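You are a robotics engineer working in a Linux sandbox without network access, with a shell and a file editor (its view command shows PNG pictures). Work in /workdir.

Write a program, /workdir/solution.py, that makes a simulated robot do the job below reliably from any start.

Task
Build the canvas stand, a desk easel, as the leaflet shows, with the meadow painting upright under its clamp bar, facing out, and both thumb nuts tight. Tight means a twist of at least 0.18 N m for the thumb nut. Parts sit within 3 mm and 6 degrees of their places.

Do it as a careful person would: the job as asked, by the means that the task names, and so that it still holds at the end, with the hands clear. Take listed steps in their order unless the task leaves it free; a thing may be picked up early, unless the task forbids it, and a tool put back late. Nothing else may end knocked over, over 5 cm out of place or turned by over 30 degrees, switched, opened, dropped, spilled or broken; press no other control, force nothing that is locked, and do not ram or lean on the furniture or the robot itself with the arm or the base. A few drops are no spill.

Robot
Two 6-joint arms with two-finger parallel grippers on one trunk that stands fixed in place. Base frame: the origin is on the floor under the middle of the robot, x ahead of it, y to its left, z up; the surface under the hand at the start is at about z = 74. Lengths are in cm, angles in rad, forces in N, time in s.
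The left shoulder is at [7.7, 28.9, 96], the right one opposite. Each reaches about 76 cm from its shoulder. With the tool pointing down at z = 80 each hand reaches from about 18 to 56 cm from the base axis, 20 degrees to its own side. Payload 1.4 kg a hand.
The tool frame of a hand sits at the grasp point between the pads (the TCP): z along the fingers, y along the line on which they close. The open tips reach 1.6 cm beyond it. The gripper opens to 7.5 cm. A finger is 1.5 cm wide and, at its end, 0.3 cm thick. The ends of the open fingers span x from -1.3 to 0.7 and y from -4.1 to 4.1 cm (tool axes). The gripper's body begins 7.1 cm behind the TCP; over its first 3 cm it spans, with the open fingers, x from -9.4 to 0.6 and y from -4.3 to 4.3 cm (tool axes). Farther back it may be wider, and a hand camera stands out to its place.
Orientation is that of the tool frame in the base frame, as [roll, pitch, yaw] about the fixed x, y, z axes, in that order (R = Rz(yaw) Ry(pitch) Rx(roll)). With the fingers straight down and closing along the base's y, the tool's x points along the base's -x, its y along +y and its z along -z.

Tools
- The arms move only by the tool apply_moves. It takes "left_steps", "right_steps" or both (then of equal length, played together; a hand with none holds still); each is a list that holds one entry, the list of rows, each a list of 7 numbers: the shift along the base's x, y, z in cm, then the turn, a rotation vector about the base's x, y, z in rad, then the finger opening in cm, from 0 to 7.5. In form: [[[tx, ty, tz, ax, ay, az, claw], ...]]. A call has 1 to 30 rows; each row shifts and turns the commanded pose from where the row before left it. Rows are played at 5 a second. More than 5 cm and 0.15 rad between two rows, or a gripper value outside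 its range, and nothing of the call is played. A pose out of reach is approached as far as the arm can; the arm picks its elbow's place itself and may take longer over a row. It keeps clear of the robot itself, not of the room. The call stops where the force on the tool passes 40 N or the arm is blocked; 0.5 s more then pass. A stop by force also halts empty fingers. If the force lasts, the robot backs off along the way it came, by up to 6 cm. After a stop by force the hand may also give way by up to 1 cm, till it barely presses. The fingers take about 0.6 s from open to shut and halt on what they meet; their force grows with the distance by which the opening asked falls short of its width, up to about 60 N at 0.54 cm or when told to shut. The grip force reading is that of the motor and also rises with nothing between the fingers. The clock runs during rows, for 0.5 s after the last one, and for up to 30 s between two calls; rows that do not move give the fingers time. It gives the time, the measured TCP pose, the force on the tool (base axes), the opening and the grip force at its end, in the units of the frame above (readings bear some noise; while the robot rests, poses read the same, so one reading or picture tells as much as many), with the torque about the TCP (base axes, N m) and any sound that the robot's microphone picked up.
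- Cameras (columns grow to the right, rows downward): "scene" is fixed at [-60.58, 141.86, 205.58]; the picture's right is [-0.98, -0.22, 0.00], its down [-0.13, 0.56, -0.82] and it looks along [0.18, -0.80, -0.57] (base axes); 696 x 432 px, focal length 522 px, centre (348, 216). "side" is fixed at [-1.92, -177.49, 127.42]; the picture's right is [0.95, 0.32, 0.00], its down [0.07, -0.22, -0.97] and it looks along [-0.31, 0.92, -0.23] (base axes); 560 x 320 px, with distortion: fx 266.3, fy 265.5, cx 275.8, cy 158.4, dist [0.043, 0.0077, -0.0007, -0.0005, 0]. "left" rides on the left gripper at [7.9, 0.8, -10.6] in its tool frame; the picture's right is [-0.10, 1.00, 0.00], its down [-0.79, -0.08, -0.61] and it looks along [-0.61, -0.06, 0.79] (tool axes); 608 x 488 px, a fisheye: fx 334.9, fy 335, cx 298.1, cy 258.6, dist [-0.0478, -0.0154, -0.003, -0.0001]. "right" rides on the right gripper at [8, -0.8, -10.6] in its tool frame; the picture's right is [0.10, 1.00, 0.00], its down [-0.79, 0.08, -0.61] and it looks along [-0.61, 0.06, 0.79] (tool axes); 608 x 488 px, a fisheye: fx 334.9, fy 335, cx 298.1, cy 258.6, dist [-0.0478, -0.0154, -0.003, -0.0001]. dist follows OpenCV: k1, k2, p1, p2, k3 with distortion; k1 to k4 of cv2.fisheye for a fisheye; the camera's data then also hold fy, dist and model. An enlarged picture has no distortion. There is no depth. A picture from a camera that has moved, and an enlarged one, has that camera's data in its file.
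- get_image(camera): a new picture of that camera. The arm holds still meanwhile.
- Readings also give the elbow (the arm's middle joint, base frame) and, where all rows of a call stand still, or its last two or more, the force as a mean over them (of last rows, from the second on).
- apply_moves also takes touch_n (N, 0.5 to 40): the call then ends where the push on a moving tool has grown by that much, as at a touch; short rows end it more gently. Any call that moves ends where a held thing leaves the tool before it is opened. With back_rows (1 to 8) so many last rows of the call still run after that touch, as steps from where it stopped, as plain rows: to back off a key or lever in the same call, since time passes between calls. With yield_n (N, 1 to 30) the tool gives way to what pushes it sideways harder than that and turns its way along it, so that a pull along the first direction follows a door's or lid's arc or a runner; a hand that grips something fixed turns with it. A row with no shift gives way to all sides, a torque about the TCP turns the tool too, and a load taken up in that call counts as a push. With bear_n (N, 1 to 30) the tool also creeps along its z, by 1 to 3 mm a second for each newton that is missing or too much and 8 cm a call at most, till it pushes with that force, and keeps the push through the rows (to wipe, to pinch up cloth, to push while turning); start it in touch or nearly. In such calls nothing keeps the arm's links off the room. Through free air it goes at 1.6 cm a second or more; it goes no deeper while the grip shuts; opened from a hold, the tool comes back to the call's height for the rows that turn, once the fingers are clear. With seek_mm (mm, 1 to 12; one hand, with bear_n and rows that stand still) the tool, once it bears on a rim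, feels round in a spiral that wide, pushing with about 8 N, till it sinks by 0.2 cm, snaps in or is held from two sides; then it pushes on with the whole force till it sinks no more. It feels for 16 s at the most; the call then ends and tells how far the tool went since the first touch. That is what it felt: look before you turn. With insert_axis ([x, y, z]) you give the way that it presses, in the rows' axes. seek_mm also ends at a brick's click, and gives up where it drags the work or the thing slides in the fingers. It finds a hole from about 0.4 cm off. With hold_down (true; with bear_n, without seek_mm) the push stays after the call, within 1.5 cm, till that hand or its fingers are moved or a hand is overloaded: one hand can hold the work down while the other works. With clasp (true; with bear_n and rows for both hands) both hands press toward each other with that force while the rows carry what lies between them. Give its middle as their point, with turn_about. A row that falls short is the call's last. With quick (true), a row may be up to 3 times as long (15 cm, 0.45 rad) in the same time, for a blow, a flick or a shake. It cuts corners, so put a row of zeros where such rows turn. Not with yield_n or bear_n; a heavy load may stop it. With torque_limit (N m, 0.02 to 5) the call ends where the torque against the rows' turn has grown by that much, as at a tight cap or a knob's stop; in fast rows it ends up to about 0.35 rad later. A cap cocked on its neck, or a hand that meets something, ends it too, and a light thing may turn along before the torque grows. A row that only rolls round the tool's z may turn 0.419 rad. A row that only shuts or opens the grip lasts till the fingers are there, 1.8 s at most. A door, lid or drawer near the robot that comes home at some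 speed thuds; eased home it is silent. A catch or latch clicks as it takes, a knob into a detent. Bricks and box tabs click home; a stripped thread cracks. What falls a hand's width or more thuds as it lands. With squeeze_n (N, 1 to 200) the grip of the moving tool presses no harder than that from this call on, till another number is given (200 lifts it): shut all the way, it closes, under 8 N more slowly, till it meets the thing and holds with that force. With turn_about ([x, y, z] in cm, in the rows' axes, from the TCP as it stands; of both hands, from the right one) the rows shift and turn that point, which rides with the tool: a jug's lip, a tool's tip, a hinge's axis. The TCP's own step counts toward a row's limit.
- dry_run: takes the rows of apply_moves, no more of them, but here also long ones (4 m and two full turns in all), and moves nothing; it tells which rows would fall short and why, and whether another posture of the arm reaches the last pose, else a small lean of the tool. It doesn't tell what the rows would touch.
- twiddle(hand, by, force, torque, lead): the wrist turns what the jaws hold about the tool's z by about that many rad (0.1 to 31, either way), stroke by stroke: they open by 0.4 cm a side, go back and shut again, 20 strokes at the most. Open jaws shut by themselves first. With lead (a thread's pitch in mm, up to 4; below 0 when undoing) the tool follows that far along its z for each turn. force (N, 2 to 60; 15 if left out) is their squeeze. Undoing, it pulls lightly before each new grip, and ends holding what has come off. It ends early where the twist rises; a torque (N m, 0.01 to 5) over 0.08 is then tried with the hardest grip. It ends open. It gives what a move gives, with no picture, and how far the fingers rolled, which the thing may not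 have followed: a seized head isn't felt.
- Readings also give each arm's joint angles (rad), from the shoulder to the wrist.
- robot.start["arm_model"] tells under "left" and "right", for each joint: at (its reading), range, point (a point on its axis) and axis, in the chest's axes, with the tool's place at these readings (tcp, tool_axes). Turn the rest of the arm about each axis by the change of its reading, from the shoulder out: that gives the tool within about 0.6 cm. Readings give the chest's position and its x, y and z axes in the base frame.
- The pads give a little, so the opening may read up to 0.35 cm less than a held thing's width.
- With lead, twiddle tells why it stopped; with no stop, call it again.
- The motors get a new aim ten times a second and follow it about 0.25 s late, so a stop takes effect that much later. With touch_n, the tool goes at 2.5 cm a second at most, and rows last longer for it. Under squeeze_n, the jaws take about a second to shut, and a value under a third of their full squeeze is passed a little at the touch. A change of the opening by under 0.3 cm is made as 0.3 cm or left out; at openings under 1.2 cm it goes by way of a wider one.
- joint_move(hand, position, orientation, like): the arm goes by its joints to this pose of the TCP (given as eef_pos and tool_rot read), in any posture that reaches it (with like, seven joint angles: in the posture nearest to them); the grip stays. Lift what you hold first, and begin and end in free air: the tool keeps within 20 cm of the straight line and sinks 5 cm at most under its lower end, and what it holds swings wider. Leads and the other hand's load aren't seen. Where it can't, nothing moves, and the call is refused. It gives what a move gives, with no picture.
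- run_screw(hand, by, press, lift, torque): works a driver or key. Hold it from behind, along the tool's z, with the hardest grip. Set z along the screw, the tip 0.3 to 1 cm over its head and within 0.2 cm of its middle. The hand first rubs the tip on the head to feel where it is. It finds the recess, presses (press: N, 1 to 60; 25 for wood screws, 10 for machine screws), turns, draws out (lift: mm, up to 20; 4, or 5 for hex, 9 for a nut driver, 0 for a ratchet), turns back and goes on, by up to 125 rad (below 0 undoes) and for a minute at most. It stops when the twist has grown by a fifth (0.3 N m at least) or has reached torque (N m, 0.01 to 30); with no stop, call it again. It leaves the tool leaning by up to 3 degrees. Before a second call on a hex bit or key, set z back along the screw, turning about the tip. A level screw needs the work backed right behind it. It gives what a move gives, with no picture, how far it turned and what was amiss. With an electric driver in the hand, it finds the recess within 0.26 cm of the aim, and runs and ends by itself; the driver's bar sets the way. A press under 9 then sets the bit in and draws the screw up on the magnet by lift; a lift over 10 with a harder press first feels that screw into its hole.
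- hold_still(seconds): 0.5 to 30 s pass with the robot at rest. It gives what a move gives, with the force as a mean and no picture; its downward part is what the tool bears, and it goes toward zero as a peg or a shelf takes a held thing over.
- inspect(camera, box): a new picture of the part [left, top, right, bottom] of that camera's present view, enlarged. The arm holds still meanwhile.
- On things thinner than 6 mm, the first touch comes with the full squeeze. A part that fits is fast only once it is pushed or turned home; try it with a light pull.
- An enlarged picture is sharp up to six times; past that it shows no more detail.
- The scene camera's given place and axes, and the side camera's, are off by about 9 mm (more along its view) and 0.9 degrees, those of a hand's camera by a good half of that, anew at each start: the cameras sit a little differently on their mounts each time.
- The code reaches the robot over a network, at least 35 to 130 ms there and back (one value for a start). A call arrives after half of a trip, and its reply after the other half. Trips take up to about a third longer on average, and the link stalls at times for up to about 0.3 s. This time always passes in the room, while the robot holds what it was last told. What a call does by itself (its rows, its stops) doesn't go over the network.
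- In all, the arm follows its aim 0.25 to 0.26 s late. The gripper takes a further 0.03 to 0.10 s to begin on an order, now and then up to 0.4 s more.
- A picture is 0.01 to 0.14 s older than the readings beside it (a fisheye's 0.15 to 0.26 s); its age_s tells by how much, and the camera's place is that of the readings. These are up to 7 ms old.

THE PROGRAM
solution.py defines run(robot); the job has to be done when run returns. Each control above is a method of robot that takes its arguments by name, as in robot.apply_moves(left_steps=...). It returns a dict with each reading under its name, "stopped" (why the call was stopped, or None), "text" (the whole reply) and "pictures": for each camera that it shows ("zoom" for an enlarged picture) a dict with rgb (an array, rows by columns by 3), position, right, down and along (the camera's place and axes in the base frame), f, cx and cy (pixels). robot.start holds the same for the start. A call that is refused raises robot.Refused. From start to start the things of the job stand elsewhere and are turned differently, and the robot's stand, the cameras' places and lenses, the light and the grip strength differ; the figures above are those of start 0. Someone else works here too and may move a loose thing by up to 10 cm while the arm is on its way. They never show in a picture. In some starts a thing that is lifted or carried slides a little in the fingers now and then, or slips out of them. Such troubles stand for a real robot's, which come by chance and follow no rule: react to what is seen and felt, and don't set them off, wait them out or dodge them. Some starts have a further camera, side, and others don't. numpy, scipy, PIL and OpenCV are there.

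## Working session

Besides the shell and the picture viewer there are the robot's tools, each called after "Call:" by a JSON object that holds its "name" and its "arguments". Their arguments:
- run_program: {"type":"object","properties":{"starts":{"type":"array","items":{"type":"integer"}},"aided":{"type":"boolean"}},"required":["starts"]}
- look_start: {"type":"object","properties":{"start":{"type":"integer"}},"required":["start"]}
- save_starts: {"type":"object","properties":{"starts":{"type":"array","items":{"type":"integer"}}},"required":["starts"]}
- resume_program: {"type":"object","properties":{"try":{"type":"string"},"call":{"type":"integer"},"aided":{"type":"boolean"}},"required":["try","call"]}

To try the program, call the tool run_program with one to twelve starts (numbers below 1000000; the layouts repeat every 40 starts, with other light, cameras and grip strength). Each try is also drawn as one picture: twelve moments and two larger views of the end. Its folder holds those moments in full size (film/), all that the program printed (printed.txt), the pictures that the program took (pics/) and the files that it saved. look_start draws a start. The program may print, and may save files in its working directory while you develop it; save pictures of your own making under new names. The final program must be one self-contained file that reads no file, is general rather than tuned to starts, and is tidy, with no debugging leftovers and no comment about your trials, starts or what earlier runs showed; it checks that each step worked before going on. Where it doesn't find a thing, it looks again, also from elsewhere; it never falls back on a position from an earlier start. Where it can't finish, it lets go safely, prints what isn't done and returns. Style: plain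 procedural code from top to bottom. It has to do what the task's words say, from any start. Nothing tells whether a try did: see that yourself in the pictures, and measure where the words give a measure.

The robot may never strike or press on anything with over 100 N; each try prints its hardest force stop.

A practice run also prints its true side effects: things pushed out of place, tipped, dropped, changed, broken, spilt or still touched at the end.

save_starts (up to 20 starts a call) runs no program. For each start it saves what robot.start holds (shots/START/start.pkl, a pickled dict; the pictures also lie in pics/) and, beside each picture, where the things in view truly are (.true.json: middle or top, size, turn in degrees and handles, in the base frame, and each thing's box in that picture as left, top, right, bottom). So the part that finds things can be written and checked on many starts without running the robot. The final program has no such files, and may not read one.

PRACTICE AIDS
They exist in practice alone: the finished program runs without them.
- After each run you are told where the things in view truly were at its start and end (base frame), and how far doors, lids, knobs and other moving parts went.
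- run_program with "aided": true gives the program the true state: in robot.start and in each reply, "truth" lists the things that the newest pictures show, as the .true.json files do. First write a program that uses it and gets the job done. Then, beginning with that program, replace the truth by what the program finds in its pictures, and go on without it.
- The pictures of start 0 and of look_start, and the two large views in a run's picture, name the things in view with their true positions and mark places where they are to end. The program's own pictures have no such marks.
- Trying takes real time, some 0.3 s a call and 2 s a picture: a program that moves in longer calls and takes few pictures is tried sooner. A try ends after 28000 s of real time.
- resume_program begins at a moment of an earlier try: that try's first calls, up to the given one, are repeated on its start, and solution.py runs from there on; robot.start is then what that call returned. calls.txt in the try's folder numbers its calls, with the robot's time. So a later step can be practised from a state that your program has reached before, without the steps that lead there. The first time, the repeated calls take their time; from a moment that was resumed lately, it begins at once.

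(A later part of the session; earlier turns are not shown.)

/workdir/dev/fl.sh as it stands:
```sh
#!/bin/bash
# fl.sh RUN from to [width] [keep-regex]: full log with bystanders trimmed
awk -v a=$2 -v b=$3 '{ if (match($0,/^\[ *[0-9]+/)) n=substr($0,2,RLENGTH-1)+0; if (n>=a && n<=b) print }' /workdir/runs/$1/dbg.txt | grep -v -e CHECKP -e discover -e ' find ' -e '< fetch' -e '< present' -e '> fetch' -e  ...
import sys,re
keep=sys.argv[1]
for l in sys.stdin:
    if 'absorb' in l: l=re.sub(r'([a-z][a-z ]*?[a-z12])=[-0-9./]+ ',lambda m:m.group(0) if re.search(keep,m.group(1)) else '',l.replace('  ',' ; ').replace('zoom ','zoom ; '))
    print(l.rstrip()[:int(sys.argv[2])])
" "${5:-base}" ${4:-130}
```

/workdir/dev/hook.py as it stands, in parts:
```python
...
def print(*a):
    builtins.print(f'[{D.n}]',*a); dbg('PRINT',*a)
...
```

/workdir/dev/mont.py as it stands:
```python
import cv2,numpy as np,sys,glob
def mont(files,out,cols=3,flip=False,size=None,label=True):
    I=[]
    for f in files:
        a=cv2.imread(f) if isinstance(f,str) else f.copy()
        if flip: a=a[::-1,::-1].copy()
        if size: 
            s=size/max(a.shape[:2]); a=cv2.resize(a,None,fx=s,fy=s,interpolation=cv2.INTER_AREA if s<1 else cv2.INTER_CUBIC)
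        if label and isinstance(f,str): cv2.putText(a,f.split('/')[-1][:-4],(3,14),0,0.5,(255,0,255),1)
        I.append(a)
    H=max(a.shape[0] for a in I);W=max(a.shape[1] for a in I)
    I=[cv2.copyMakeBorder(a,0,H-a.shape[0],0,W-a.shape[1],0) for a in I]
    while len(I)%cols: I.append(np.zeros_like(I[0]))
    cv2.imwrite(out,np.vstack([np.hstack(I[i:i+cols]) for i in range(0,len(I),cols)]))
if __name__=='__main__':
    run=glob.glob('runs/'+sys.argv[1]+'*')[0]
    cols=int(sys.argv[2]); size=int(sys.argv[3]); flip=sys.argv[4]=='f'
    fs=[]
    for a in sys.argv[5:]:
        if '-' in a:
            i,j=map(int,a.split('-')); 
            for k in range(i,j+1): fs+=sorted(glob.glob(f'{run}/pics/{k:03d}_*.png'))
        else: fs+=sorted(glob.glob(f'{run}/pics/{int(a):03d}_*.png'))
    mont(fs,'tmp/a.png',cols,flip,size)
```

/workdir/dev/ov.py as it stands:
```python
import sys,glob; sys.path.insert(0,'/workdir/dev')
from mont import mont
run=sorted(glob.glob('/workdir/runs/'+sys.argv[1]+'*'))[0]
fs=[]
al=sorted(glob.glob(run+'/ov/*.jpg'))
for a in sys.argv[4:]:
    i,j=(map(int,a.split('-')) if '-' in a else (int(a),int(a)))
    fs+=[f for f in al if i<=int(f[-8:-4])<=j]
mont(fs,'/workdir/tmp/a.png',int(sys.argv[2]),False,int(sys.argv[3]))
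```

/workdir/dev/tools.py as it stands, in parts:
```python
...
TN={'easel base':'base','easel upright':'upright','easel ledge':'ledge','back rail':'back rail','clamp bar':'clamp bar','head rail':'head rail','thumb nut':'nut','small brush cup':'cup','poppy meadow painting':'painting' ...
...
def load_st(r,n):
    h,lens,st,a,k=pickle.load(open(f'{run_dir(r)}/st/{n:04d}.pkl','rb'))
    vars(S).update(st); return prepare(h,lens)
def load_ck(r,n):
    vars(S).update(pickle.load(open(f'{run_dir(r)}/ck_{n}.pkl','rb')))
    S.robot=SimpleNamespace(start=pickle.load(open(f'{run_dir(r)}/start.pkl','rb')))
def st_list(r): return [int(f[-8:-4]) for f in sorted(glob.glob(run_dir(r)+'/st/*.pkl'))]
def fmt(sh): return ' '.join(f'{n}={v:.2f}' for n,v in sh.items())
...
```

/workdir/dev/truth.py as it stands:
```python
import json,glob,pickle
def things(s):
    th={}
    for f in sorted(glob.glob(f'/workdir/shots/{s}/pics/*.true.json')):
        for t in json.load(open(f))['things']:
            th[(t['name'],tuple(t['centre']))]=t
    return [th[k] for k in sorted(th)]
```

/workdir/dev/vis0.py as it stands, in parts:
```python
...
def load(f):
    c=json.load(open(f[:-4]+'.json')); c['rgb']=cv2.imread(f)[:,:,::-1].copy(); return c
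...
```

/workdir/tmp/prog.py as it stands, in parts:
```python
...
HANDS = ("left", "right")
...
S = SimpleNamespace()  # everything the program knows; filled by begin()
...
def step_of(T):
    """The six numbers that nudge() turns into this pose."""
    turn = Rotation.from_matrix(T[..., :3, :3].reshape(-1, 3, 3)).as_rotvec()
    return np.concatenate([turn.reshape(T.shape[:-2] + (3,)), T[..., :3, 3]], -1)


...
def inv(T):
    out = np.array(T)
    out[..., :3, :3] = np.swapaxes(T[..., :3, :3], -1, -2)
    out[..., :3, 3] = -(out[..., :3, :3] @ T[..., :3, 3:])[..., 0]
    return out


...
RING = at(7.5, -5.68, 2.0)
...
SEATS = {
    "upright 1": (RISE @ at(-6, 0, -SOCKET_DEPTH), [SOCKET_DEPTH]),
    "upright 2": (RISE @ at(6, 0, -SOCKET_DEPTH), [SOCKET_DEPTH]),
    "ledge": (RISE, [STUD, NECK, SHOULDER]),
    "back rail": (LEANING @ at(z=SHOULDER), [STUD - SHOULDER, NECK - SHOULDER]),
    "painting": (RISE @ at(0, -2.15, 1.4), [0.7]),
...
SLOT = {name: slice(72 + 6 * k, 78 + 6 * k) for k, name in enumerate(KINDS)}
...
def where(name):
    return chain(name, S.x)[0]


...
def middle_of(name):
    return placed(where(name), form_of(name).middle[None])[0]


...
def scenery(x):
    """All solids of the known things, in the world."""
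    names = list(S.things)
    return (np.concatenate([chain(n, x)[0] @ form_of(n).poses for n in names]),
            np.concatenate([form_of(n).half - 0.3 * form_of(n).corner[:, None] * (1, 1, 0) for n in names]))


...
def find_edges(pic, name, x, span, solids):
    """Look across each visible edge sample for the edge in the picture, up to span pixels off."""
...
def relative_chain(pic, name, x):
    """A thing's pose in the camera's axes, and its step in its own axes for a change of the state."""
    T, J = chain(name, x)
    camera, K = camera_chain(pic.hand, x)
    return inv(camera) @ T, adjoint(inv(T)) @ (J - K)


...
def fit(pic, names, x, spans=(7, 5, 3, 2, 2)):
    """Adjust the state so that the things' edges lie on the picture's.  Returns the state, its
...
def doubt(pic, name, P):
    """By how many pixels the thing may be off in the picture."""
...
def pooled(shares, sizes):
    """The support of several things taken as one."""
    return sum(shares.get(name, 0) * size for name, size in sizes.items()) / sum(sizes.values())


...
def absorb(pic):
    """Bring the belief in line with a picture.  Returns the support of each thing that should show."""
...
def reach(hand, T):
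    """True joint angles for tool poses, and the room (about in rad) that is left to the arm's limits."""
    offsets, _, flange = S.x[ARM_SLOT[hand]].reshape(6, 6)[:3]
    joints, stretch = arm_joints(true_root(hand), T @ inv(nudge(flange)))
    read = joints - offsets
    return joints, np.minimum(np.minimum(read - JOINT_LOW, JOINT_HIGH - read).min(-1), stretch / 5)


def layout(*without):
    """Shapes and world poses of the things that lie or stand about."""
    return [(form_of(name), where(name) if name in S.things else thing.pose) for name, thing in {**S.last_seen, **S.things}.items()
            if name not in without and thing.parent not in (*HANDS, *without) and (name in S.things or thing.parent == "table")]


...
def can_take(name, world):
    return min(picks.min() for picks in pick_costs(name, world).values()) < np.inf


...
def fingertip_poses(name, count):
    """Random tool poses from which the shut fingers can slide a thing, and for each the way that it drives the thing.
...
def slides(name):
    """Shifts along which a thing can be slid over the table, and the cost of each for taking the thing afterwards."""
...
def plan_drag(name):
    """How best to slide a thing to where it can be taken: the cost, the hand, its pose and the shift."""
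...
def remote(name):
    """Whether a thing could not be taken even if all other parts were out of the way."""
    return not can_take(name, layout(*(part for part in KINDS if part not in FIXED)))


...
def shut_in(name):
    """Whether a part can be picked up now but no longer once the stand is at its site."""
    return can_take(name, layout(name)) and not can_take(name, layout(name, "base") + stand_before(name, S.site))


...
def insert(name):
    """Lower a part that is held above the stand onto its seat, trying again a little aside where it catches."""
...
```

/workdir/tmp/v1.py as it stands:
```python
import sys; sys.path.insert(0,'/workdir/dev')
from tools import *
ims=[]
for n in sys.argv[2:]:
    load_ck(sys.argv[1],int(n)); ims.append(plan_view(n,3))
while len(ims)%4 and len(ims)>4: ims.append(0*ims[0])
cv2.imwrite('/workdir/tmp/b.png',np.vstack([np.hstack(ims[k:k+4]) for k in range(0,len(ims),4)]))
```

View /workdir/tmp/b.png

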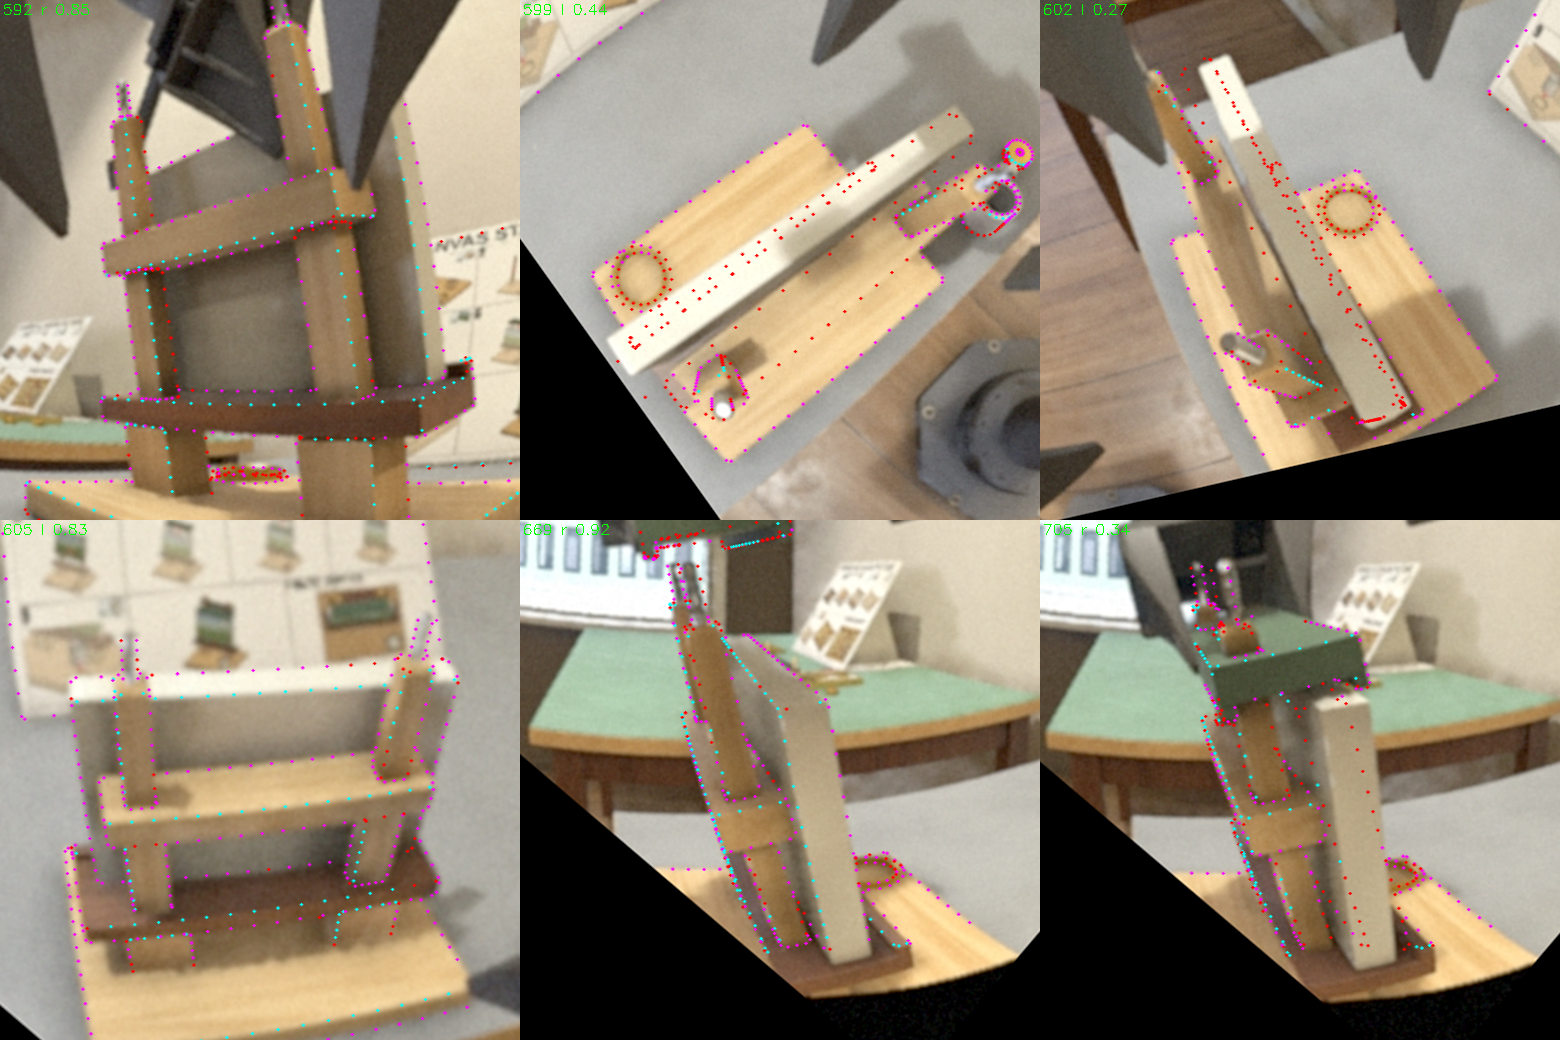

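```bash
cd /workdir; python3 - <<'E'
import sys,pickle; sys.path.insert(0,'dev')
from tools import *
log=pickle.load(open('runs/032_start17/log.pkl','rb'))
for n,name,kw,rep in log:
    if n in(592,596):
        for t in rep['truth']:
            if 'painting' in t['name']: print(n,t)
for n in (559,569,570,575,581,592,593,596,599,602,605,655,657,661,665,669):
    pic=load_st('032_start17',n); sh=absorb(pic)
    d=step_of(inv(where('base')@SEATS['painting'][0])@where('painting')); sd=np.sqrt(np.diag(S.P)[SLOT['painting']])
    print(n,pic.hand,round(sh.get('painting',0),2),np.degrees(d[:3]).round(1),d[3:].round(2),'sd',np.degrees(sd[:3]).round(1),sd[3:].round(2))
    if n==592: print(inv(S.things['painting'].pose).round(2))
E
python3 tmp/z1.py 032_start17 painting 13 569 575 581 593 596 661
```

```text
592 {'name': 'poppy meadow painting', 'centre': [46.0, 25.6, 88.5], 'size': [18.0, 1.6, 13.0], 'yaw': 86.0, 'tilt': 8, 'foot_top_z': [81.9, 95.1]}
596 {'name': 'poppy meadow painting', 'centre': [45.8, 25.6, 88.3], 'size': [18.0, 1.6, 13.0], 'yaw': 86.0, 'tilt': 9, 'foot_top_z': [81.7, 94.9]}
559 right 0.81 [ 0.3 -1.  -0.7] [-0.33  0.08  1.63] sd [0.2 0.3 0.3] [0.1  0.05 0.05]
569 right 0.92 [ 0.7  0.5 -0.1] [-0.27 -0.   -0.13] sd [0.2 0.4 0.3] [0.13 0.06 0.07]
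570 left 0.85 [-0.   1.8  0.7] [-0.57 -0.12 -0.11] sd [0.3 0.4 0.4] [0.48 0.06 0.05]
575 right 0.84 [-0.4 -1.2 -0.2] [ 0.34 -0.44  1.66] sd [0.3 0.4 0.4] [0.13 0.06 0.07]
581 right 0.88 [-0.3 -1.   0.2] [ 0.33 -0.48  1.64] sd [0.2 0.3 0.3] [0.09 0.05 0.05]
592 right 0.85 [ 0.5 -0.4 -0.3] [ 0.01 -0.25  0.12] sd [0.3 0.4 0.3] [0.12 0.06 0.07]
[[ 0.7  -0.03 -0.72 -2.15]
 [-0.01 -1.    0.04  0.04]
 [-0.72 -0.02 -0.7  12.12]
 [ 0.    0.    0.    1.  ]]
593 left 0.73 [ 0.8 -0.1 -0.2] [-0.09 -0.06  0.12] sd [0.2 0.3 0.3] [0.09 0.05 0.04]
596 left 0.27 [-3.4 -0.   0. ] [-0.   -0.2   0.05] sd [1.1 0.6 0.6] [0.15 0.15 0.15]
599 left 0.44 [-3.4 -0.   0. ] [ 0.   -0.2   0.05] sd [1.1 0.6 0.6] [0.15 0.15 0.15]
602 left 0.27 [-3.4 -0.   0. ] [ 0.   -0.2   0.05] sd [1.1 0.6 0.6] [0.15 0.15 0.15]
605 left 0.83 [-0.2 -0.7 -1.1] [-0.24  0.1   0.07] sd [0.4 0.3 0.4] [0.05 0.07 0.07]
655 right 0.64 [-2.8 -0.  -1. ] [-0.11 -0.24 -0.1 ] sd [0.6 0.2 0.3] [0.13 0.1  0.04]
657 right 0.76 [-1.1 -0.1 -1.4] [-0.27 -0.07 -0.09] sd [0.4 0.2 0.2] [0.12 0.08 0.03]
661 right 0.78 [ 0.1 -0.2 -1.7] [-0.27  0.1  -0.07] sd [0.3 0.2 0.2] [0.07 0.06 0.03]
665 right 0.66 [ 0.5 -0.2 -1.8] [-0.24  0.16 -0.08] sd [0.2 0.2 0.1] [0.07 0.05 0.03]
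669 right 0.92 [ 0.7 -0.3 -1.9] [-0.21  0.22 -0.09] sd [0.2 0.1 0.1] [0.06 0.03 0.02]
```

View /workdir/tmp/b.png

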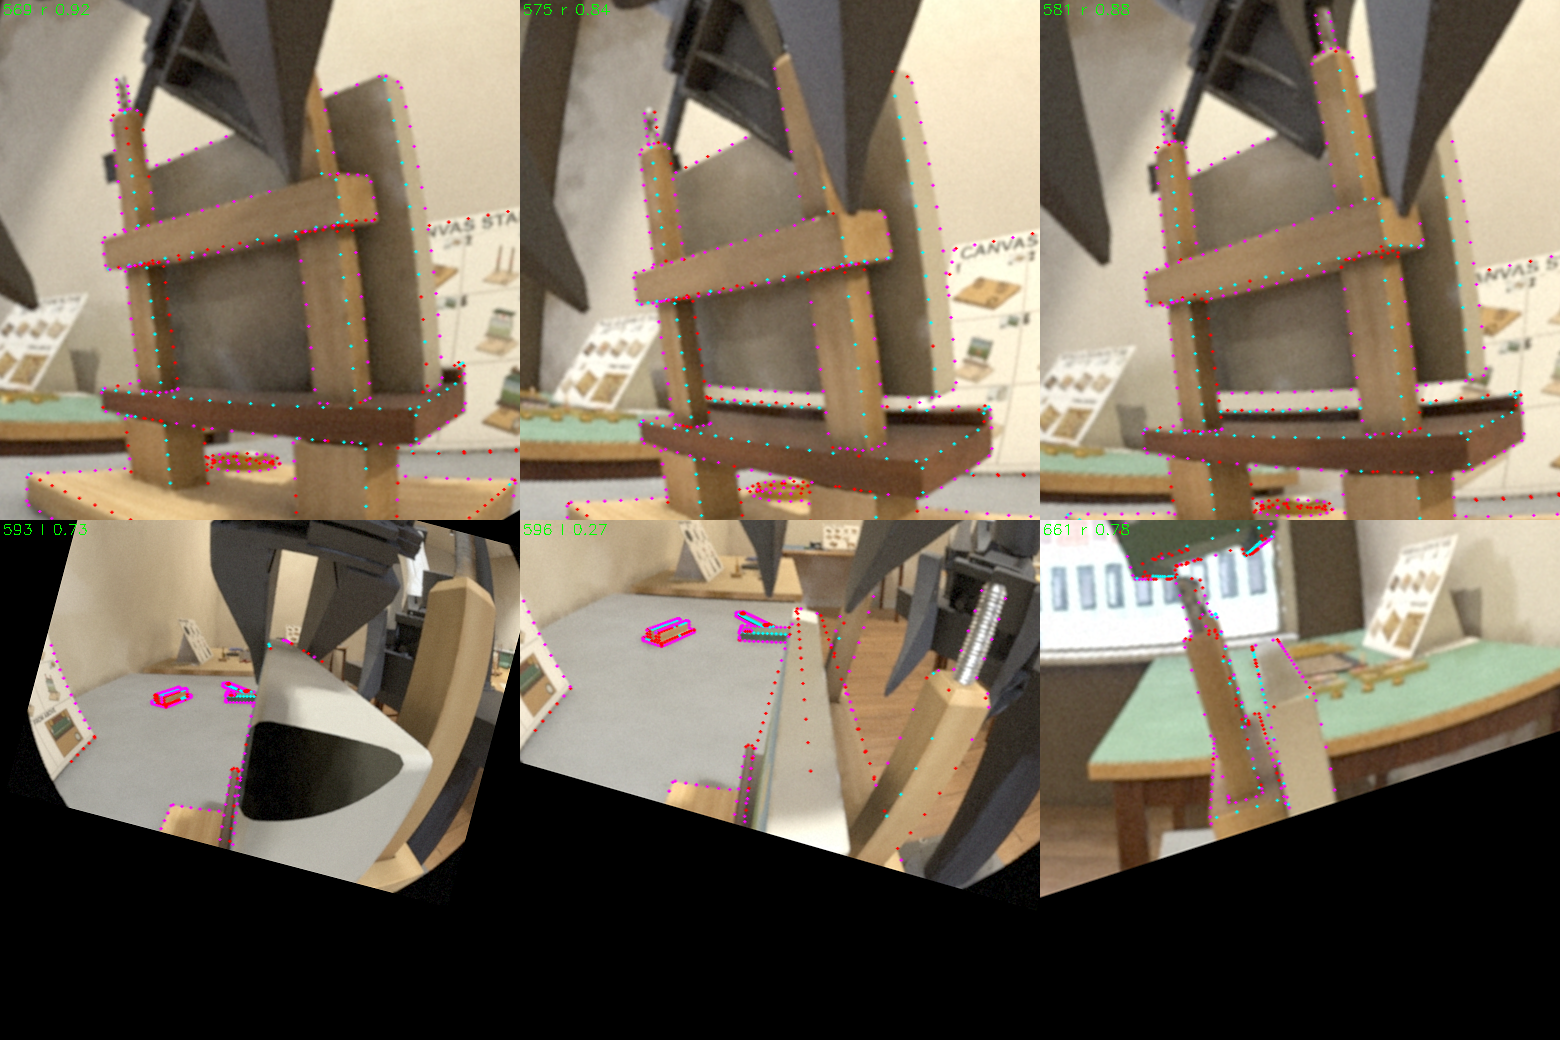

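```bash
cd /workdir; grep -n -e PRINT -e '> drag' -e '< choose' -e '> take' -e '> put_down' -e '> clear' runs/032_start35/dbg.txt | cut -c1-110 | head -40; grep CHECKP runs/032_start35/dbg.txt | sed -n '2p;3p' | cut -c1-400; bash dev/fl.sh 032_start17 362 400 150 'back rail' | head -40
```

```text
61:[  32   85.0] < choose_site   60.7s
63:[  32   85.0] > clear_site 
85:[  32   85.0] > take right head rail
96:[  41  118.6] > put_down head rail
134:[  49  132.5] > take left base
147:[  58  147.9] > put_down base
161:[  67  167.0] > take right base 8
173:[  79  191.1] > put_down base
197:[  88  208.4] > take left upright 1
272:[ 141  299.4] > take left upright 2
343:[ 193  387.9] > take left ledge
425:[ 258  506.3] > take left back rail 315
487:[ 300  576.3] > take right painting
511:[ 320  626.3] PRINT Setback: the painting is not where it was.
536:[ 332  659.9] PRINT Setback: the painting is not where it was.
697:[ 451  876.6] > take right clamp bar 87
756:[ 493  943.2] > take right head rail 226
816:[ 537 1007.5] > take right nut 1 1
901:[ 641 1260.9] PRINT The nut 1 is tightened to about 0.35 N m.
917:[ 641 1260.9] PRINT Setback: the nut 2 is out of reach.
932:[ 641 1260.9] PRINT Setback: the nut 2 is out of reach.
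947:[ 641 1260.9] PRINT Setback: the nut 2 is out of reach.
962:[ 641 1260.9] PRINT Setback: the nut 2 is out of reach.
977:[ 641 1260.9] PRINT Setback: the nut 2 is out of reach.
992:[ 641 1260.9] PRINT Setback: the nut 2 is out of reach.
1007:[ 641 1260.9] PRINT Setback: the nut 2 is out of reach.
1008:[ 641 1260.9] PRINT Giving up: there were too many setbacks.
1009:[ 643 1298.1] PRINT Not done: nut 2, cup.
[  32   85.0] CHECKPOINT place_base  base:(0.6,0.6,0.0) painting:(0.7,0.3,-0.0) rest:(0.7,0.3,-0.0) clamp bar:(0.7,0.2,0.0) upright 1:(0.3,0.6,-0.0) upright 2:(0.3,0.6,-0.0) back rail:(0.5,0.5,-0.0) head rail:(0.5,0.3,-0.0) nut 1:(0.4,0.3,0.0) nut 2:(0.6,0.5,-0.0) ledge:(0.3,0.7,0.0) cup:(0.3,0.8,0.0)
[  32   85.0] CHECKPOINT clear_site  base:(0.6,0.6,0.0) painting:(0.7,0.3,-0.0) rest:(0.7,0.3,-0.0) clamp bar:(0.7,0.2,0.0) upright 1:(0.3,0.6,-0.0) upright 2:(0.3,0.6,-0.0) back rail:(0.5,0.5,-0.0) head rail:(0.5,0.3,-0.0) nut 1:(0.4,0.3,0.0) nut 2:(0.6,0.5,-0.0) ledge:(0.3,0.7,0.0) cup:(0.3,0.8,0.0)
[ 362 ; 642.6] absorb left ; 2.8s
[ 362  642.6] < view   7.7s
[ 362  642.6] < confirm ledge 0.0 True 7.7s
[ 362  642.6] < mount ledge  253.2s
[ 362  642.6] > mount back rail
[ 362  642.6] > take right back rail
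[ 363  645.4]   claw right 4.50 -> 4.5 0.1
[ 365 ; 649.4] absorb right ; back rail=0.94/0.17 1.7s
[ 367  653.9]   glide right calls 2 err [0.05 0.03 0.04] [ 0.17  0.03 -0.16] F [-1.9, -0.3, 1.8]
[ 368 ; 653.9] absorb right ; back rail=0.71/0.09 1.1s
[ 369  656.0]   glide right calls 1 err [-0.01 -0.04  0.06] [0.04 0.02 0.35] F [-0.9, -0.3, 1.7]
[ 370  657.0]   claw right 0.00 -> 2.63 57.0
[ 371  659.3]   glide right calls 1 err [-0.19 -0.06 -0.22] [0.05 0.15 0.09] F [-1.0, -0.2, -1.9]
[ 372 ; 659.3] absorb right ; back rail=0.81/0.14 1.7s
[ 372  659.3] < take right back rail  19.1s
[ 372  659.3] > hand_over back rail
[ 374 ; 665.4] absorb right ; back rail=0.94/1.94 1.1s
[ 375  667.5]   claw left 4.50 -> 4.49 0.0
[ 377 ; 672.8] absorb left ; back rail=0.93/1.84 0.8s
[ 378  674.7]   glide left calls 1 err [-0.05  0.07 -0.36] [-0.33  0.16 -0.76] F [4.7, -0.4, -0.5]
[ 378  674.7] < hand_over back rail TROUBLE the back rail is not where it was
[ 378  674.7] < mount back rail TROUBLE the back rail is not where it was
[ 378  674.7] PRINT Setback: the back rail is not where it was.
[ 379  677.3] > mount back rail
[ 379  677.3] > hand_over back rail
[ 382 ; 685.1] absorb right ; back rail=0.96/1.79 1.3s
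[ 383  686.8]   claw left 4.50 -> 4.49 0.1
[ 385 ; 690.8] absorb left ; back rail=0.94/1.89 1.4s
[ 386  693.1]   glide left calls 1 err [ 0.09 -0.08  0.01] [ 0.15 -0.18 -0.26] F [2.4, 0.5, 1.1]
[ 386  693.1] < hand_over back rail TROUBLE the back rail is not where it was
[ 386  693.1] < mount back rail TROUBLE the back rail is not where it was
[ 386  693.1] PRINT Setback: the back rail is not where it was.
[ 387  696.1] > mount back rail
[ 387  696.1] > hand_over back rail
[ 390 ; 704.0] absorb right ; back rail=0.90/1.82 3.2s
[ 391  705.7]   claw left 4.50 -> 4.49 0.0
[ 393 ; 709.5] absorb left ; back rail=0.93/1.83 2.3s
[ 394  711.8]   glide left calls 1 err [ 0.07 -0.09 -0.05] [-0.12 -0.01 -0.1 ] F [-0.7, -0.5, -1.6]
[ 394  711.8] < hand_over back rail TROUBLE the back rail is not where it was
[ 394  711.8] < mount back rail TROUBLE the back rail is not where it was
```

```bash
cd /workdir; python3 dev/ov.py 032_start17 4 400 372 374 377 382; python3 tmp/v1.py 032_start35 32 641; grep -n "discover nut\|nut 2=" runs/032_start35/dbg.txt | head -5 | cut -c1-200
```

```text
14:[   5    8.8]   discover nut 1 True [ 0. -0.  1.] nut 1:(0.5,0.2,-0.0)
15:[   5    8.8]   discover nut 2 True [0. 0. 1.] nut 2:(0.4,-0.0,-0.0)
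16:[   7   18.8] absorb left  leaflet=0.44/0.73 base=0.77/0.68 painting=0.68/0.73 rest=0.77/0.72 clamp bar=0.83/0.78 upright 1=0.93/0.69 upright 2=0.93/0.68 back rail=0.94/0.70 head rail=0.96/0.70 nut
20:[   9   25.7] absorb left  leaflet=0.60/0.57 base=0.84/0.50 painting=0.60/0.61 rest=0.81/0.63 clamp bar=0.81/0.74 upright 1=0.84/0.47 upright 2=0.65/0.45 back rail=0.97/0.47 head rail=0.89/0.58 nut
22:[  11   31.2] absorb left  leaflet=0.57/0.34 base=0.73/0.53 painting=0.64/0.72 rest=0.54/0.75 clamp bar=0.89/0.94 upright 1=0.83/0.51 back rail=0.81/0.50 head rail=0.97/0.65 nut 1=0.67/0.57 nut 2=0
```

View /workdir/tmp/a.png

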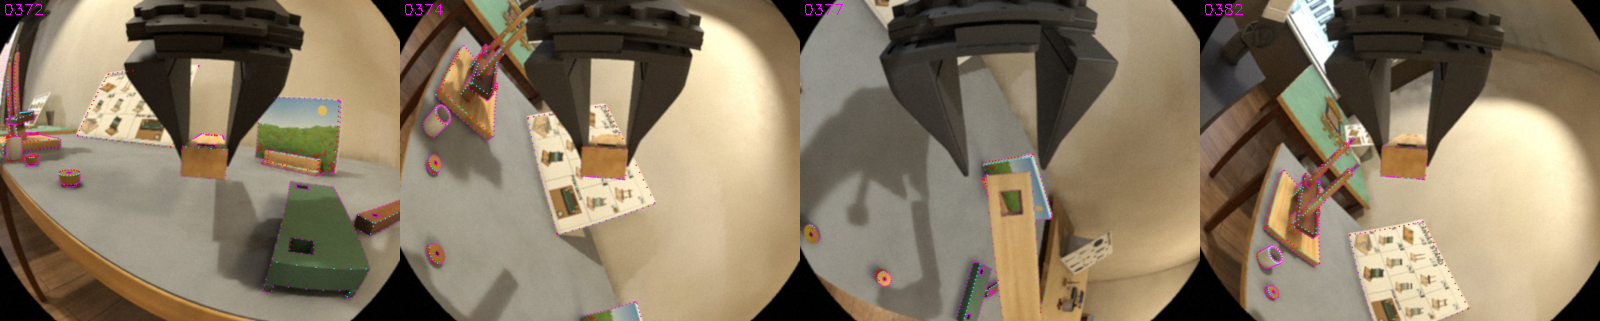

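View /workdir/tmp/b.png

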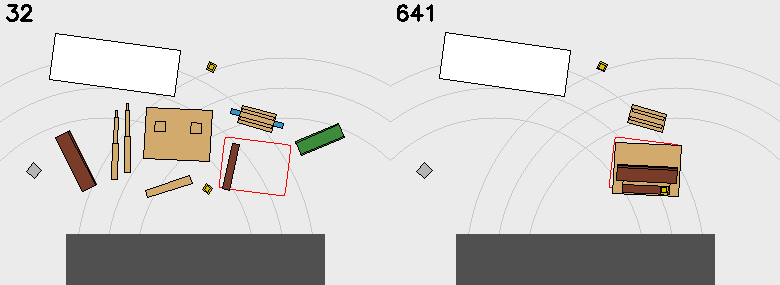

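```bash
cd /workdir; ls runs/032_start35/ck_* | tr '\n' ' '; python3 - <<'E'
import sys,pickle,time; sys.path.insert(0,'dev')
from tools import *
G.dbg=lambda *a:None
for ck in (32,88):
    load_ck('032_start35',ck); n='nut 2'
    print(ck,middle_of(n),'remote',remote(n),'can',can_take(n,layout(n)),'shut',shut_in(n) if S.site is not None else None)
    sh,c=slides(n); print(len(sh),np.sort(c)[:5],sh[np.argsort(c)[:5],:2,3].round(0).tolist())
    t=time.time(); p=plan_drag(n); print(p[0],p[1:2],p[3][:2,3] if len(p)>1 else '',time.time()-t)
    for h in HANDS:
        poses,dr=fingertip_poses(n,90000); room=reach(h,poses)[1]; print(h,(room>0.06).sum(),(room>0).sum(),room.max())
E
```

```text
runs/032_start35/ck_0.pkl runs/032_start35/ck_141.pkl runs/032_start35/ck_151.pkl runs/032_start35/ck_193.pkl runs/032_start35/ck_203.pkl runs/032_start35/ck_258.pkl runs/032_start35/ck_300.pkl runs/032_start35/ck_310.pkl runs/032_start35/ck_32.pkl runs/032_start35/ck_321.pkl runs/032_start35/ck_333.pkl runs/032_start35/ck_350.pkl runs/032_start35/ck_363.pkl runs/032_start35/ck_380.pkl runs/032_start35/ck_41.pkl runs/032_start35/ck_451.pkl runs/032_start35/ck_49.pkl runs/032_start35/ck_493.pkl runs/032_start35/ck_537.pkl runs/032_start35/ck_574.pkl runs/032_start35/ck_58.pkl runs/032_start35/ck_641.pkl runs/032_start35/ck_643.pkl runs/032_start35/ck_67.pkl runs/032_start35/ck_79.pkl runs/032_start35/ck_88.pkl runs/032_start35/ck_97.pkl 32 [72.613 -5.601 74.676] remote False can False shut False
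120 [0.959 0.959 0.976 0.977 0.999] [[-4.0, 2.0], [-3.0, 2.0], [-4.0, 2.0], [-4.0, 3.0], [-4.0, 2.0]]
3.577166454441288 ('right',) [-2.219 -4.946] 2.8146653175354004
left 4 92 0.07143582668394685
right 2076 2312 0.8085733776599102
88 [72.611 -5.67  74.676] remote False can True shut True
120 [0.828 0.852 0.89  0.907 0.922] [[-3.0, 1.0], [-3.0, 1.0], [-3.0, 2.0], [-4.0, -0.0], [-3.0, 2.0]]
2.2597514188216863 ('right',) [-1.814  4.421] 3.828847885131836
left 27 129 0.09256867080997466
right 2166 2430 0.8012003434729518
```

```bash
cd /workdir; grep -n -e PRINT runs/032_start8/dbg.txt | cut -c1-120 | head -8; grep "discover base" runs/032_start8/dbg.txt | sed -n '2,14p' | cut -c1-120;  grep -n -e PRINT runs/032_start6/dbg.txt | cut -c1-120 | head -8;  grep "discover base" runs/032_start6/dbg.txt | sed -n '2,10p' | cut -c1-120; bash dev/fl.sh 032_start9 300 420 150 'painting' | grep -B12 "not where" | head -30
```

```text
389:[ 238  416.0] PRINT Setback: the upright 2 left the fingers.
431:[ 249  452.0] PRINT Setback: the left hand was stopped: stopped in row 5 (left hand): the force on the tool passed i
603:[ 327  703.5] PRINT Setback: the base was not found.
769:[ 405  943.1] PRINT Setback: the base was not found.
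965:[ 483 1203.4] PRINT Setback: the base was not found.
1077:[ 524 1325.3] PRINT Setback: the upright 2 is not where it was.
1160:[ 556 1424.2] PRINT Setback: the upright 2 is not where it was.
1161:[ 556 1424.2] PRINT Giving up: there were too many setbacks.
[ 241  421.0]   discover base False  base:(-5.9,-8.5,0.2)
[ 244  428.6]   discover base True [ 0. -0.  1.] base:(0.6,-0.1,-0.2)
[ 247  438.2]   discover base False  base:(2.6,-3.1,-3.0)
[ 252  456.4]   discover base False  base:(2.3,3.9,-2.3)
[ 252  456.4]   discover base False  base:(2.3,3.9,-2.3)
[ 255  468.9]   discover base False  base:(-1.4,5.4,-4.9)
[ 255  468.9]   discover base False  base:(-1.4,5.4,-4.9)
[ 258  482.5]   discover base False  base:(3.5,5.3,-2.7)
[ 258  482.5]   discover base False  base:(3.5,5.3,-2.7)
[ 261  493.0]   discover base False  base:(1.7,4.3,-5.5)
[ 261  493.0]   discover base False  base:(1.7,4.3,-5.5)
[ 264  504.4]   discover base False  base:(0.1,4.5,-6.5)
[ 264  504.4]   discover base False  base:(0.1,4.5,-6.5)
144:[  62  154.9] PRINT Setback: the upright 2 left the fingers.
462:[ 240  467.7] PRINT Setback: the left hand was stopped: stopped in row 19 (left hand): the arm was blocked; the comm
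523:[ 268  552.4] PRINT Setback: the upright 2 left the fingers.
866:[ 405  960.5] PRINT Setback: the upright 2 was not found.
1061:[ 488 1186.3] PRINT Setback: the upright 2 was not found.
1168:[ 526 1286.0] PRINT Setback: the upright 2 is out of reach.
1191:[ 529 1299.6] PRINT Setback: the upright 2 is out of reach.
1206:[ 529 1299.6] PRINT Setback: the upright 2 is out of reach.
[ 247  488.8]   discover base False  base:(4.3,-0.8,-3.8)
[ 249  496.9]   discover base False  base:(3.7,-0.7,-2.5)
[ 250  496.9]   discover base False  base:(3.8,-0.7,-2.4)
[ 253  510.6]   discover base False  base:(3.9,-0.7,-2.3)
[ 254  510.6]   discover base False  base:(4.0,-0.7,-2.3)
[ 261  529.5]   discover base False  base:(4.3,-0.5,-2.5)
[ 262  529.5]   discover base False  base:(4.4,-0.5,-2.5)
[ 265  541.2]   discover base False  base:(4.4,-0.6,-2.5)
[ 271  557.9]   discover base False  base:(-3.2,-11.4,-1.0)
[ 389  685.0]    after sink [-0.11 -0.09  0.26 -0.12  0.    0.  ]
[ 389  685.0] > let_go back rail base
[ 390  687.5]   claw right 3.93 -> 3.92 0.1
[ 391  689.9]   glide right calls 1 err [ 0.08  0.01 -0.29] [-0.12  0.06 -0.35] F [-0.2, -0.9, -1.2]
[ 392 ; 689.9] absorb right ; painting=0.57/0.19 0.4s
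[ 392  689.9] < let_go back rail base  5.9s
[ 392  689.9] < mount back rail  128.8s
[ 392  689.9] > mount painting
[ 392  689.9] > take right painting 101
[ 393  693.2]   claw right 5.50 -> 5.51 0.1
[ 396 ; 706.7] absorb right ; painting=0.17/0.18 2.6s
[ 397  709.2]   glide right calls 1 err [ 0.03  0.08 -0.1 ] [ 0.03 -0.19 -0.19] F [1.8, -0.4, 0.7]
[ 397  709.2] < take right painting 101 TROUBLE the painting is not where it was
[ 397  709.2] < mount painting TROUBLE the painting is not where it was
[ 397  709.2] PRINT Setback: the painting is not where it was.
[ 397  709.2] > mount painting
[ 397  709.2] > view
[ 398  710.2]   claw right 7.50 -> 7.51 0.0
[ 400 ; 714.6] absorb right ; painting=0.65/0.15 0.3s
[ 400  714.6] < view   4.8s
[ 400  714.6] > take right painting 92
[ 401  718.4]   claw right 5.08 -> 5.11 0.0
[ 403 ; 723.5] absorb right ; painting=0.35/0.09 1.0s
[ 404  725.3]   glide right calls 1 err [-0.05  0.06 -0.02] [ 0.23 -0.01  0.08] F [0.4, -1.1, 0.3]
[ 404  725.3] < take right painting 92 TROUBLE the painting is not where it was
[ 404  725.3] < mount painting TROUBLE the painting is not where it was
[ 404  725.3] PRINT Setback: the painting is not where it was.
```

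```bash
cd /workdir; grep -n -e PRINT runs/032_start9/dbg.txt | cut -c1-120 | head; grep -h -B3 "take.*painting.*not where" runs/032_start35/dbg.txt | grep absorb | cut -c1-150; python3 - <<'E'
import cv2,numpy as np
ims=[cv2.resize(cv2.imread(f'/workdir/runs/{r}/ov/{n:04d}.jpg'),None,fx=.55,fy=.55,interpolation=cv2.INTER_AREA) for r,n in (('032_start9',396),('032_start9',403),('032_start35',318))if cv2.imread(f'/workdir/runs/{r}/ov/{n:04d}.jpg') is not None]
cv2.imwrite('/workdir/tmp/a.png',np.hstack(ims))
E
```

```text
138:[  64  151.0] PRINT Setback: the base left the fingers.
208:[  74  178.0] PRINT Setback: the base is not where it was.
380:[ 157  318.8] PRINT Setback: the right hand does not get to the upright 2.
701:[ 397  709.2] PRINT Setback: the painting is not where it was.
728:[ 404  725.3] PRINT Setback: the painting is not where it was.
1036:[ 653 1241.8] PRINT The nut 1 is tightened to about 0.33 N m.
1147:[ 751 1481.3] PRINT The nut 2 is tightened to about 0.36 N m.
1211:[ 796 1569.0] PRINT The stand is built.[ WARN:0@0.037] global loadsave.cpp:275 findDecoder imread_('/workdir/runs/032_start35/ov/0318.jpg'): can't open/read file: check file path/integrity
```

View /workdir/tmp/a.png

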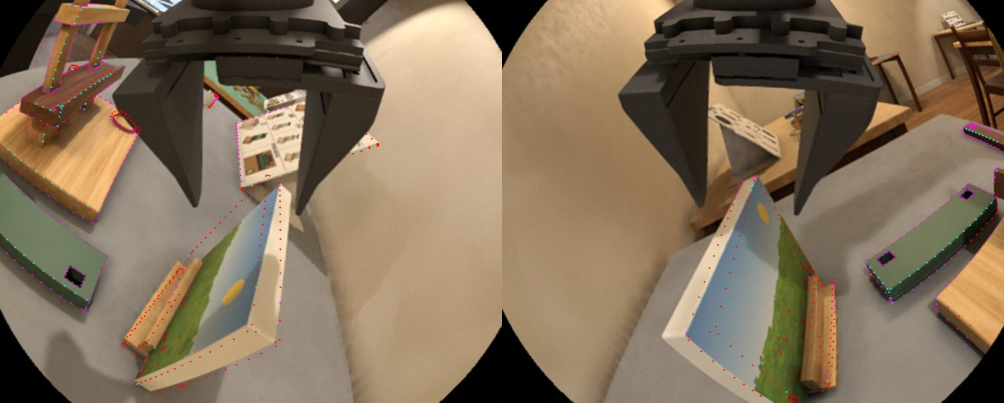

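```bash
cd /workdir; python3 - <<'E'
import sys,pickle; sys.path.insert(0,'dev')
from tools import *
log=pickle.load(open('runs/032_start9/log.pkl','rb'))
for n in (30,392,396,400,403,407,410):
    if n not in st_list('032_start9'): continue
    rep=log[n-1][3]; pic=load_st('032_start9',n); sh=absorb(pic)
    print(n,fmt(sh)[:150])
    for t in rep['truth']:
        k=TN.get(t['name'])
        if k in('painting','rest','clamp bar','base') and k in S.things:
            T=where(k); sd=np.sqrt(np.diag(S.P)[SLOT[k]]); print('   ',k,t['centre'],t['yaw'],t.get('tilt'),'|',(middle_of(k)-t['centre']).round(2),np.degrees(np.arctan2(T[1,0],T[0,0])).round(1),np.degrees(sd[:3]).round(1),sd[3:].round(2),round(doubt(pic,k,S.P),1))
E
```

```text
30 leaflet=0.72 base=0.81 painting=0.74 rest=0.64 upright 1=0.73 upright 2=0.58 back rail=0.97 head rail=0.97 nut 1=0.82 nut 2=0.87 clamp bar=0.90
    base [54.9, -4.5, 77.2] -179.0 0 | [0.22 0.31 0.02] -178.9 [0.1 0.1 0.3] [0.14 0.18 0.01] 0.3
    clamp bar [56.4, -39.9, 75.0] -172.0 0 | [ 0.21  0.07 -0.02] -172.0 [0.1 0.1 0.3] [0.28 0.17 0.02] 0.3
    painting [72.1, -36.3, 81.3] -99.0 0 | [-0.48  0.33 -0.03] -93.0 [0.1 0.1 0.3] [0.26 0.23 0.02] 0.4
392 leaflet=0.93 painting=0.57 rest=0.63 head rail=0.95 clamp bar=0.82 base=0.76 ledge=0.92 upright 1=0.81 upright 2=0.82 back rail=0.83
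    base [49.9, -24.2, 77.2] 104.0 0 | [0.14 0.07 0.19] 103.8 [0.1 0.1 0.2] [0.09 0.12 0.02] 0.5
    clamp bar [56.4, -39.9, 75.0] -172.0 0 | [ 0.16  0.07 -0.01] -172.2 [0.1 0.  0.2] [0.17 0.1  0.01] 0.3
    painting [72.1, -36.3, 81.3] -99.0 0 | [-0.33  0.07 -0.07] -93.6 [0.1 0.  0.2] [0.17 0.14 0.01] 0.4
    rest [72.1, -36.3, 75.4] -99.0 0 | [ 0.58 -0.67 -0.07] -102.1 [0.1 0.1 0.3] [0.19 0.12 0.01] 0.4
396 leaflet=0.59 painting=0.17 rest=0.03 cup=0.36 nut 2=0.26 clamp bar=0.93 base=0.71 ledge=0.73 upright 1=0.81 upright 2=0.74 back rail=0.91
    base [49.9, -24.2, 77.2] 104.0 0 | [0.13 0.07 0.19] 103.8 [0.1 0.1 0.2] [0.09 0.12 0.02] 0.5
    clamp bar [56.4, -39.9, 75.0] -172.0 0 | [ 0.16  0.07 -0.01] -172.2 [0.1 0.  0.2] [0.17 0.1  0.01] 0.8
    painting [72.1, -36.3, 81.3] -99.0 0 | [-0.34  0.07 -0.07] -93.6 [0.1 0.  0.2] [0.17 0.14 0.01] 1.2
    rest [72.1, -36.3, 75.4] -99.0 0 | [ 0.58 -0.67 -0.07] -102.1 [0.1 0.1 0.3] [0.19 0.12 0.01] 1.0
400 leaflet=0.40 painting=0.65 rest=0.48 clamp bar=0.78 base=0.82
    base [49.9, -24.2, 77.2] 104.0 0 | [0.12 0.08 0.19] 103.8 [0.1 0.1 0.2] [0.09 0.12 0.02] 1.1
    clamp bar [56.4, -39.9, 75.0] -172.0 0 | [ 0.16  0.07 -0.01] -172.2 [0.1 0.  0.2] [0.17 0.1  0.01] 0.6
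    painting [72.1, -36.3, 81.3] -99.0 0 | [-0.33  0.07 -0.07] -93.6 [0.1 0.  0.2] [0.17 0.14 0.01] 0.6
    rest [72.1, -36.3, 75.4] -99.0 0 | [ 0.58 -0.67 -0.07] -102.1 [0.1 0.1 0.3] [0.19 0.12 0.01] 0.6
403 painting=0.35 rest=0.48 head rail=0.94 clamp bar=0.83 base=0.89 ledge=0.80
    base [49.9, -24.2, 77.2] 104.0 0 | [0.12 0.07 0.19] 103.8 [0.1 0.1 0.2] [0.09 0.12 0.02] 0.9
    clamp bar [56.4, -39.9, 75.0] -172.0 0 | [ 0.16  0.07 -0.01] -172.2 [0.1 0.  0.2] [0.17 0.1  0.01] 0.6
    painting [72.1, -36.3, 81.3] -99.0 0 | [-0.33  0.07 -0.08] -93.6 [0.1 0.  0.2] [0.17 0.14 0.01] 1.1
    rest [72.1, -36.3, 75.4] -99.0 0 | [ 0.58 -0.67 -0.07] -102.1 [0.1 0.1 0.3] [0.19 0.12 0.01] 0.9
407 painting=0.90 rest=0.50 clamp bar=0.91 base=0.69 ledge=0.90 upright 1=0.68 back rail=0.81
    base [49.9, -24.2, 77.2] 104.0 0 | [0.12 0.07 0.18] 103.8 [0.1 0.1 0.2] [0.09 0.12 0.02] 0.6
    clamp bar [56.4, -39.9, 75.0] -172.0 0 | [ 0.16  0.07 -0.01] -172.2 [0.1 0.  0.2] [0.17 0.1  0.01] 0.4
    painting [72.1, -36.3, 81.3] -99.0 0 | [ 0.49  0.05 -0.07] -99.9 [0.1 0.1 0.5] [0.19 0.14 0.02] 0.8
    rest [72.1, -36.3, 75.4] -99.0 0 | [ 0.57 -0.67 -0.07] -102.1 [0.1 0.1 0.3] [0.19 0.12 0.01] 0.4
410 leaflet=0.68 painting=0.94 rest=0.84 nut 2=0.28 clamp bar=0.94 base=0.75 ledge=0.71 upright 1=0.82 upright 2=0.85 back rail=0.92
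    base [49.9, -24.2, 77.2] 104.0 0 | [0.13 0.09 0.18] 103.8 [0.1 0.1 0.2] [0.09 0.12 0.02] 0.4
    clamp bar [56.4, -39.9, 75.0] -172.0 0 | [ 0.18  0.08 -0.01] -172.2 [0.1 0.  0.2] [0.17 0.1  0.01] 0.6
    painting [72.1, -36.3, 81.3] -99.0 0 | [ 0.38  0.09 -0.06] -99.3 [0.1 0.1 0.3] [0.18 0.13 0.02] 1.0
    rest [72.1, -36.3, 75.4] -99.0 0 | [ 0.3   0.06 -0.07] -99.2 [0.2 0.1 0.3] [0.19 0.13 0.02] 0.9
```

```bash
cd /workdir; cat > tmp/w1.py <<'E'
import sys,pickle; sys.path.insert(0,'dev')
from tools import *
r=sys.argv[1]
for n in st_list(r):
    if not int(sys.argv[2])<=n<=int(sys.argv[3]): continue
    pic=load_st(r,n)
    if not pic.whole: continue
    due={k:find_edges(pic,k,S.x,2,scenery(S.x)) for k in S.things}; names=[k for k in due if due[k]]; sz={k:due[k].rim.sum() for k in names}
    out=[]
    for sp in ((7,5,3,2,2),(16,11,7,5,3,2,2)):
        x,P,sh=fit(pic,names,S.x,sp); a=relative_chain(pic,'base',x)[0]@RING; b=relative_chain(pic,'base',S.x)[0]@RING
        out.append(f"{pooled(sh,sz):.2f} base {sh.get('base',0):.2f} mv {(inv(b)@a)[:3,3].round(2)}")
    print(n,pic.hand,' | '.join(out),'doubt',round(doubt(pic,'base',S.P),1))
E
python3 tmp/w1.py 032_start2 786 850
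```

```text
786 left 0.58 base 0.71 mv [ 0.08 -0.09 -0.08] | 0.58 base 0.72 mv [ 0.08 -0.08 -0.1 ] doubt 1.5
788 left 0.63 base 0.64 mv [ 0.17  0.03 -0.09] | 0.67 base 0.63 mv [ 0.17  0.03 -0.08] doubt 2.9
791 right 0.50 base 0.60 mv [-0.12  0.13 -0.08] | 0.50 base 0.57 mv [-0.12  0.12 -0.09] doubt 2.6
793 right 0.53 base 0.62 mv [ 0.01 -0.    0.01] | 0.54 base 0.61 mv [ 0.   -0.01  0.01] doubt 0.7
794 left 0.63 base 0.62 mv [ 0.02  0.12 -0.07] | 0.65 base 0.62 mv [ 0.02  0.12 -0.07] doubt 2.5
797 right 0.42 base 0.55 mv [ 0.13  0.22 -0.04] | 0.43 base 0.54 mv [ 0.11  0.22 -0.05] doubt 3.7
798 left 0.64 base 0.65 mv [0.02 0.   0.01] | 0.66 base 0.64 mv [0.02 0.   0.  ] doubt 1.5
801 right 0.45 base 0.59 mv [0.07 0.1  0.  ] | 0.45 base 0.56 mv [ 0.06  0.1  -0.  ] doubt 2.9
802 left 0.63 base 0.69 mv [ 0.05  0.02 -0.03] | 0.67 base 0.67 mv [ 0.04  0.02 -0.03] doubt 1.4
810 right 0.55 base 0.70 mv [-0.01  0.04  0.  ] | 0.61 base 0.67 mv [-0.02  0.08  0.01] doubt 3.1
811 left 0.64 base 0.65 mv [ 0.14  0.09 -0.17] | 0.66 base 0.65 mv [ 0.12  0.08 -0.17] doubt 3.2
814 right 0.64 base 0.67 mv [-0.04  0.11 -0.01] | 0.63 base 0.67 mv [-0.03  0.09 -0.01] doubt 3.1
816 right 0.63 base 0.54 mv [-0.04 -0.03  0.01] | 0.61 base 0.54 mv [-0.03 -0.04  0.01] doubt 3.3
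817 left 0.55 base 0.60 mv [ 0.02 -0.07  0.06] | 0.59 base 0.63 mv [ 0.04 -0.08  0.09] doubt 2.1
821 right 0.62 base 0.72 mv [-0.12  0.04 -0.01] | 0.62 base 0.72 mv [-0.12  0.04 -0.01] doubt 2.4
822 left 0.58 base 0.66 mv [ 0.   -0.    0.04] | 0.61 base 0.67 mv [ 0.   -0.    0.05] doubt 1.7
826 right 0.61 base 0.76 mv [0.16 0.1  0.01] | 0.61 base 0.75 mv [0.16 0.1  0.01] doubt 2.9
827 left 0.58 base 0.66 mv [ 0.02 -0.01  0.  ] | 0.57 base 0.64 mv [ 0.02 -0.01  0.01] doubt 0.6
835 right 0.62 base 0.79 mv [ 0.01 -0.06  0.02] | 0.62 base 0.78 mv [ 0.01 -0.06  0.02] doubt 3.1
836 left 0.59 base 0.64 mv [ 0.03 -0.07 -0.03] | 0.63 base 0.65 mv [ 0.04 -0.08 -0.02] doubt 2.2
839 right 0.42 base 0.63 mv [-0.07  0.17 -0.05] | 0.42 base 0.57 mv [-0.07  0.17 -0.03] doubt 3.3
841 right 0.46 base 0.59 mv [-0.03  0.06  0.02] | 0.46 base 0.59 mv [-0.03  0.04  0.02] doubt 3.5
842 left 0.59 base 0.64 mv [ 0.09 -0.05  0.05] | 0.64 base 0.70 mv [ 0.11 -0.05  0.09] doubt 2.0
846 right 0.56 base 0.63 mv [ 0.12  0.13 -0.05] | 0.58 base 0.65 mv [ 0.12  0.13 -0.06] doubt 3.1
847 left 0.58 base 0.63 mv [ 0.07  0.04 -0.09] | 0.58 base 0.65 mv [ 0.09  0.04 -0.06] doubt 1.3
```

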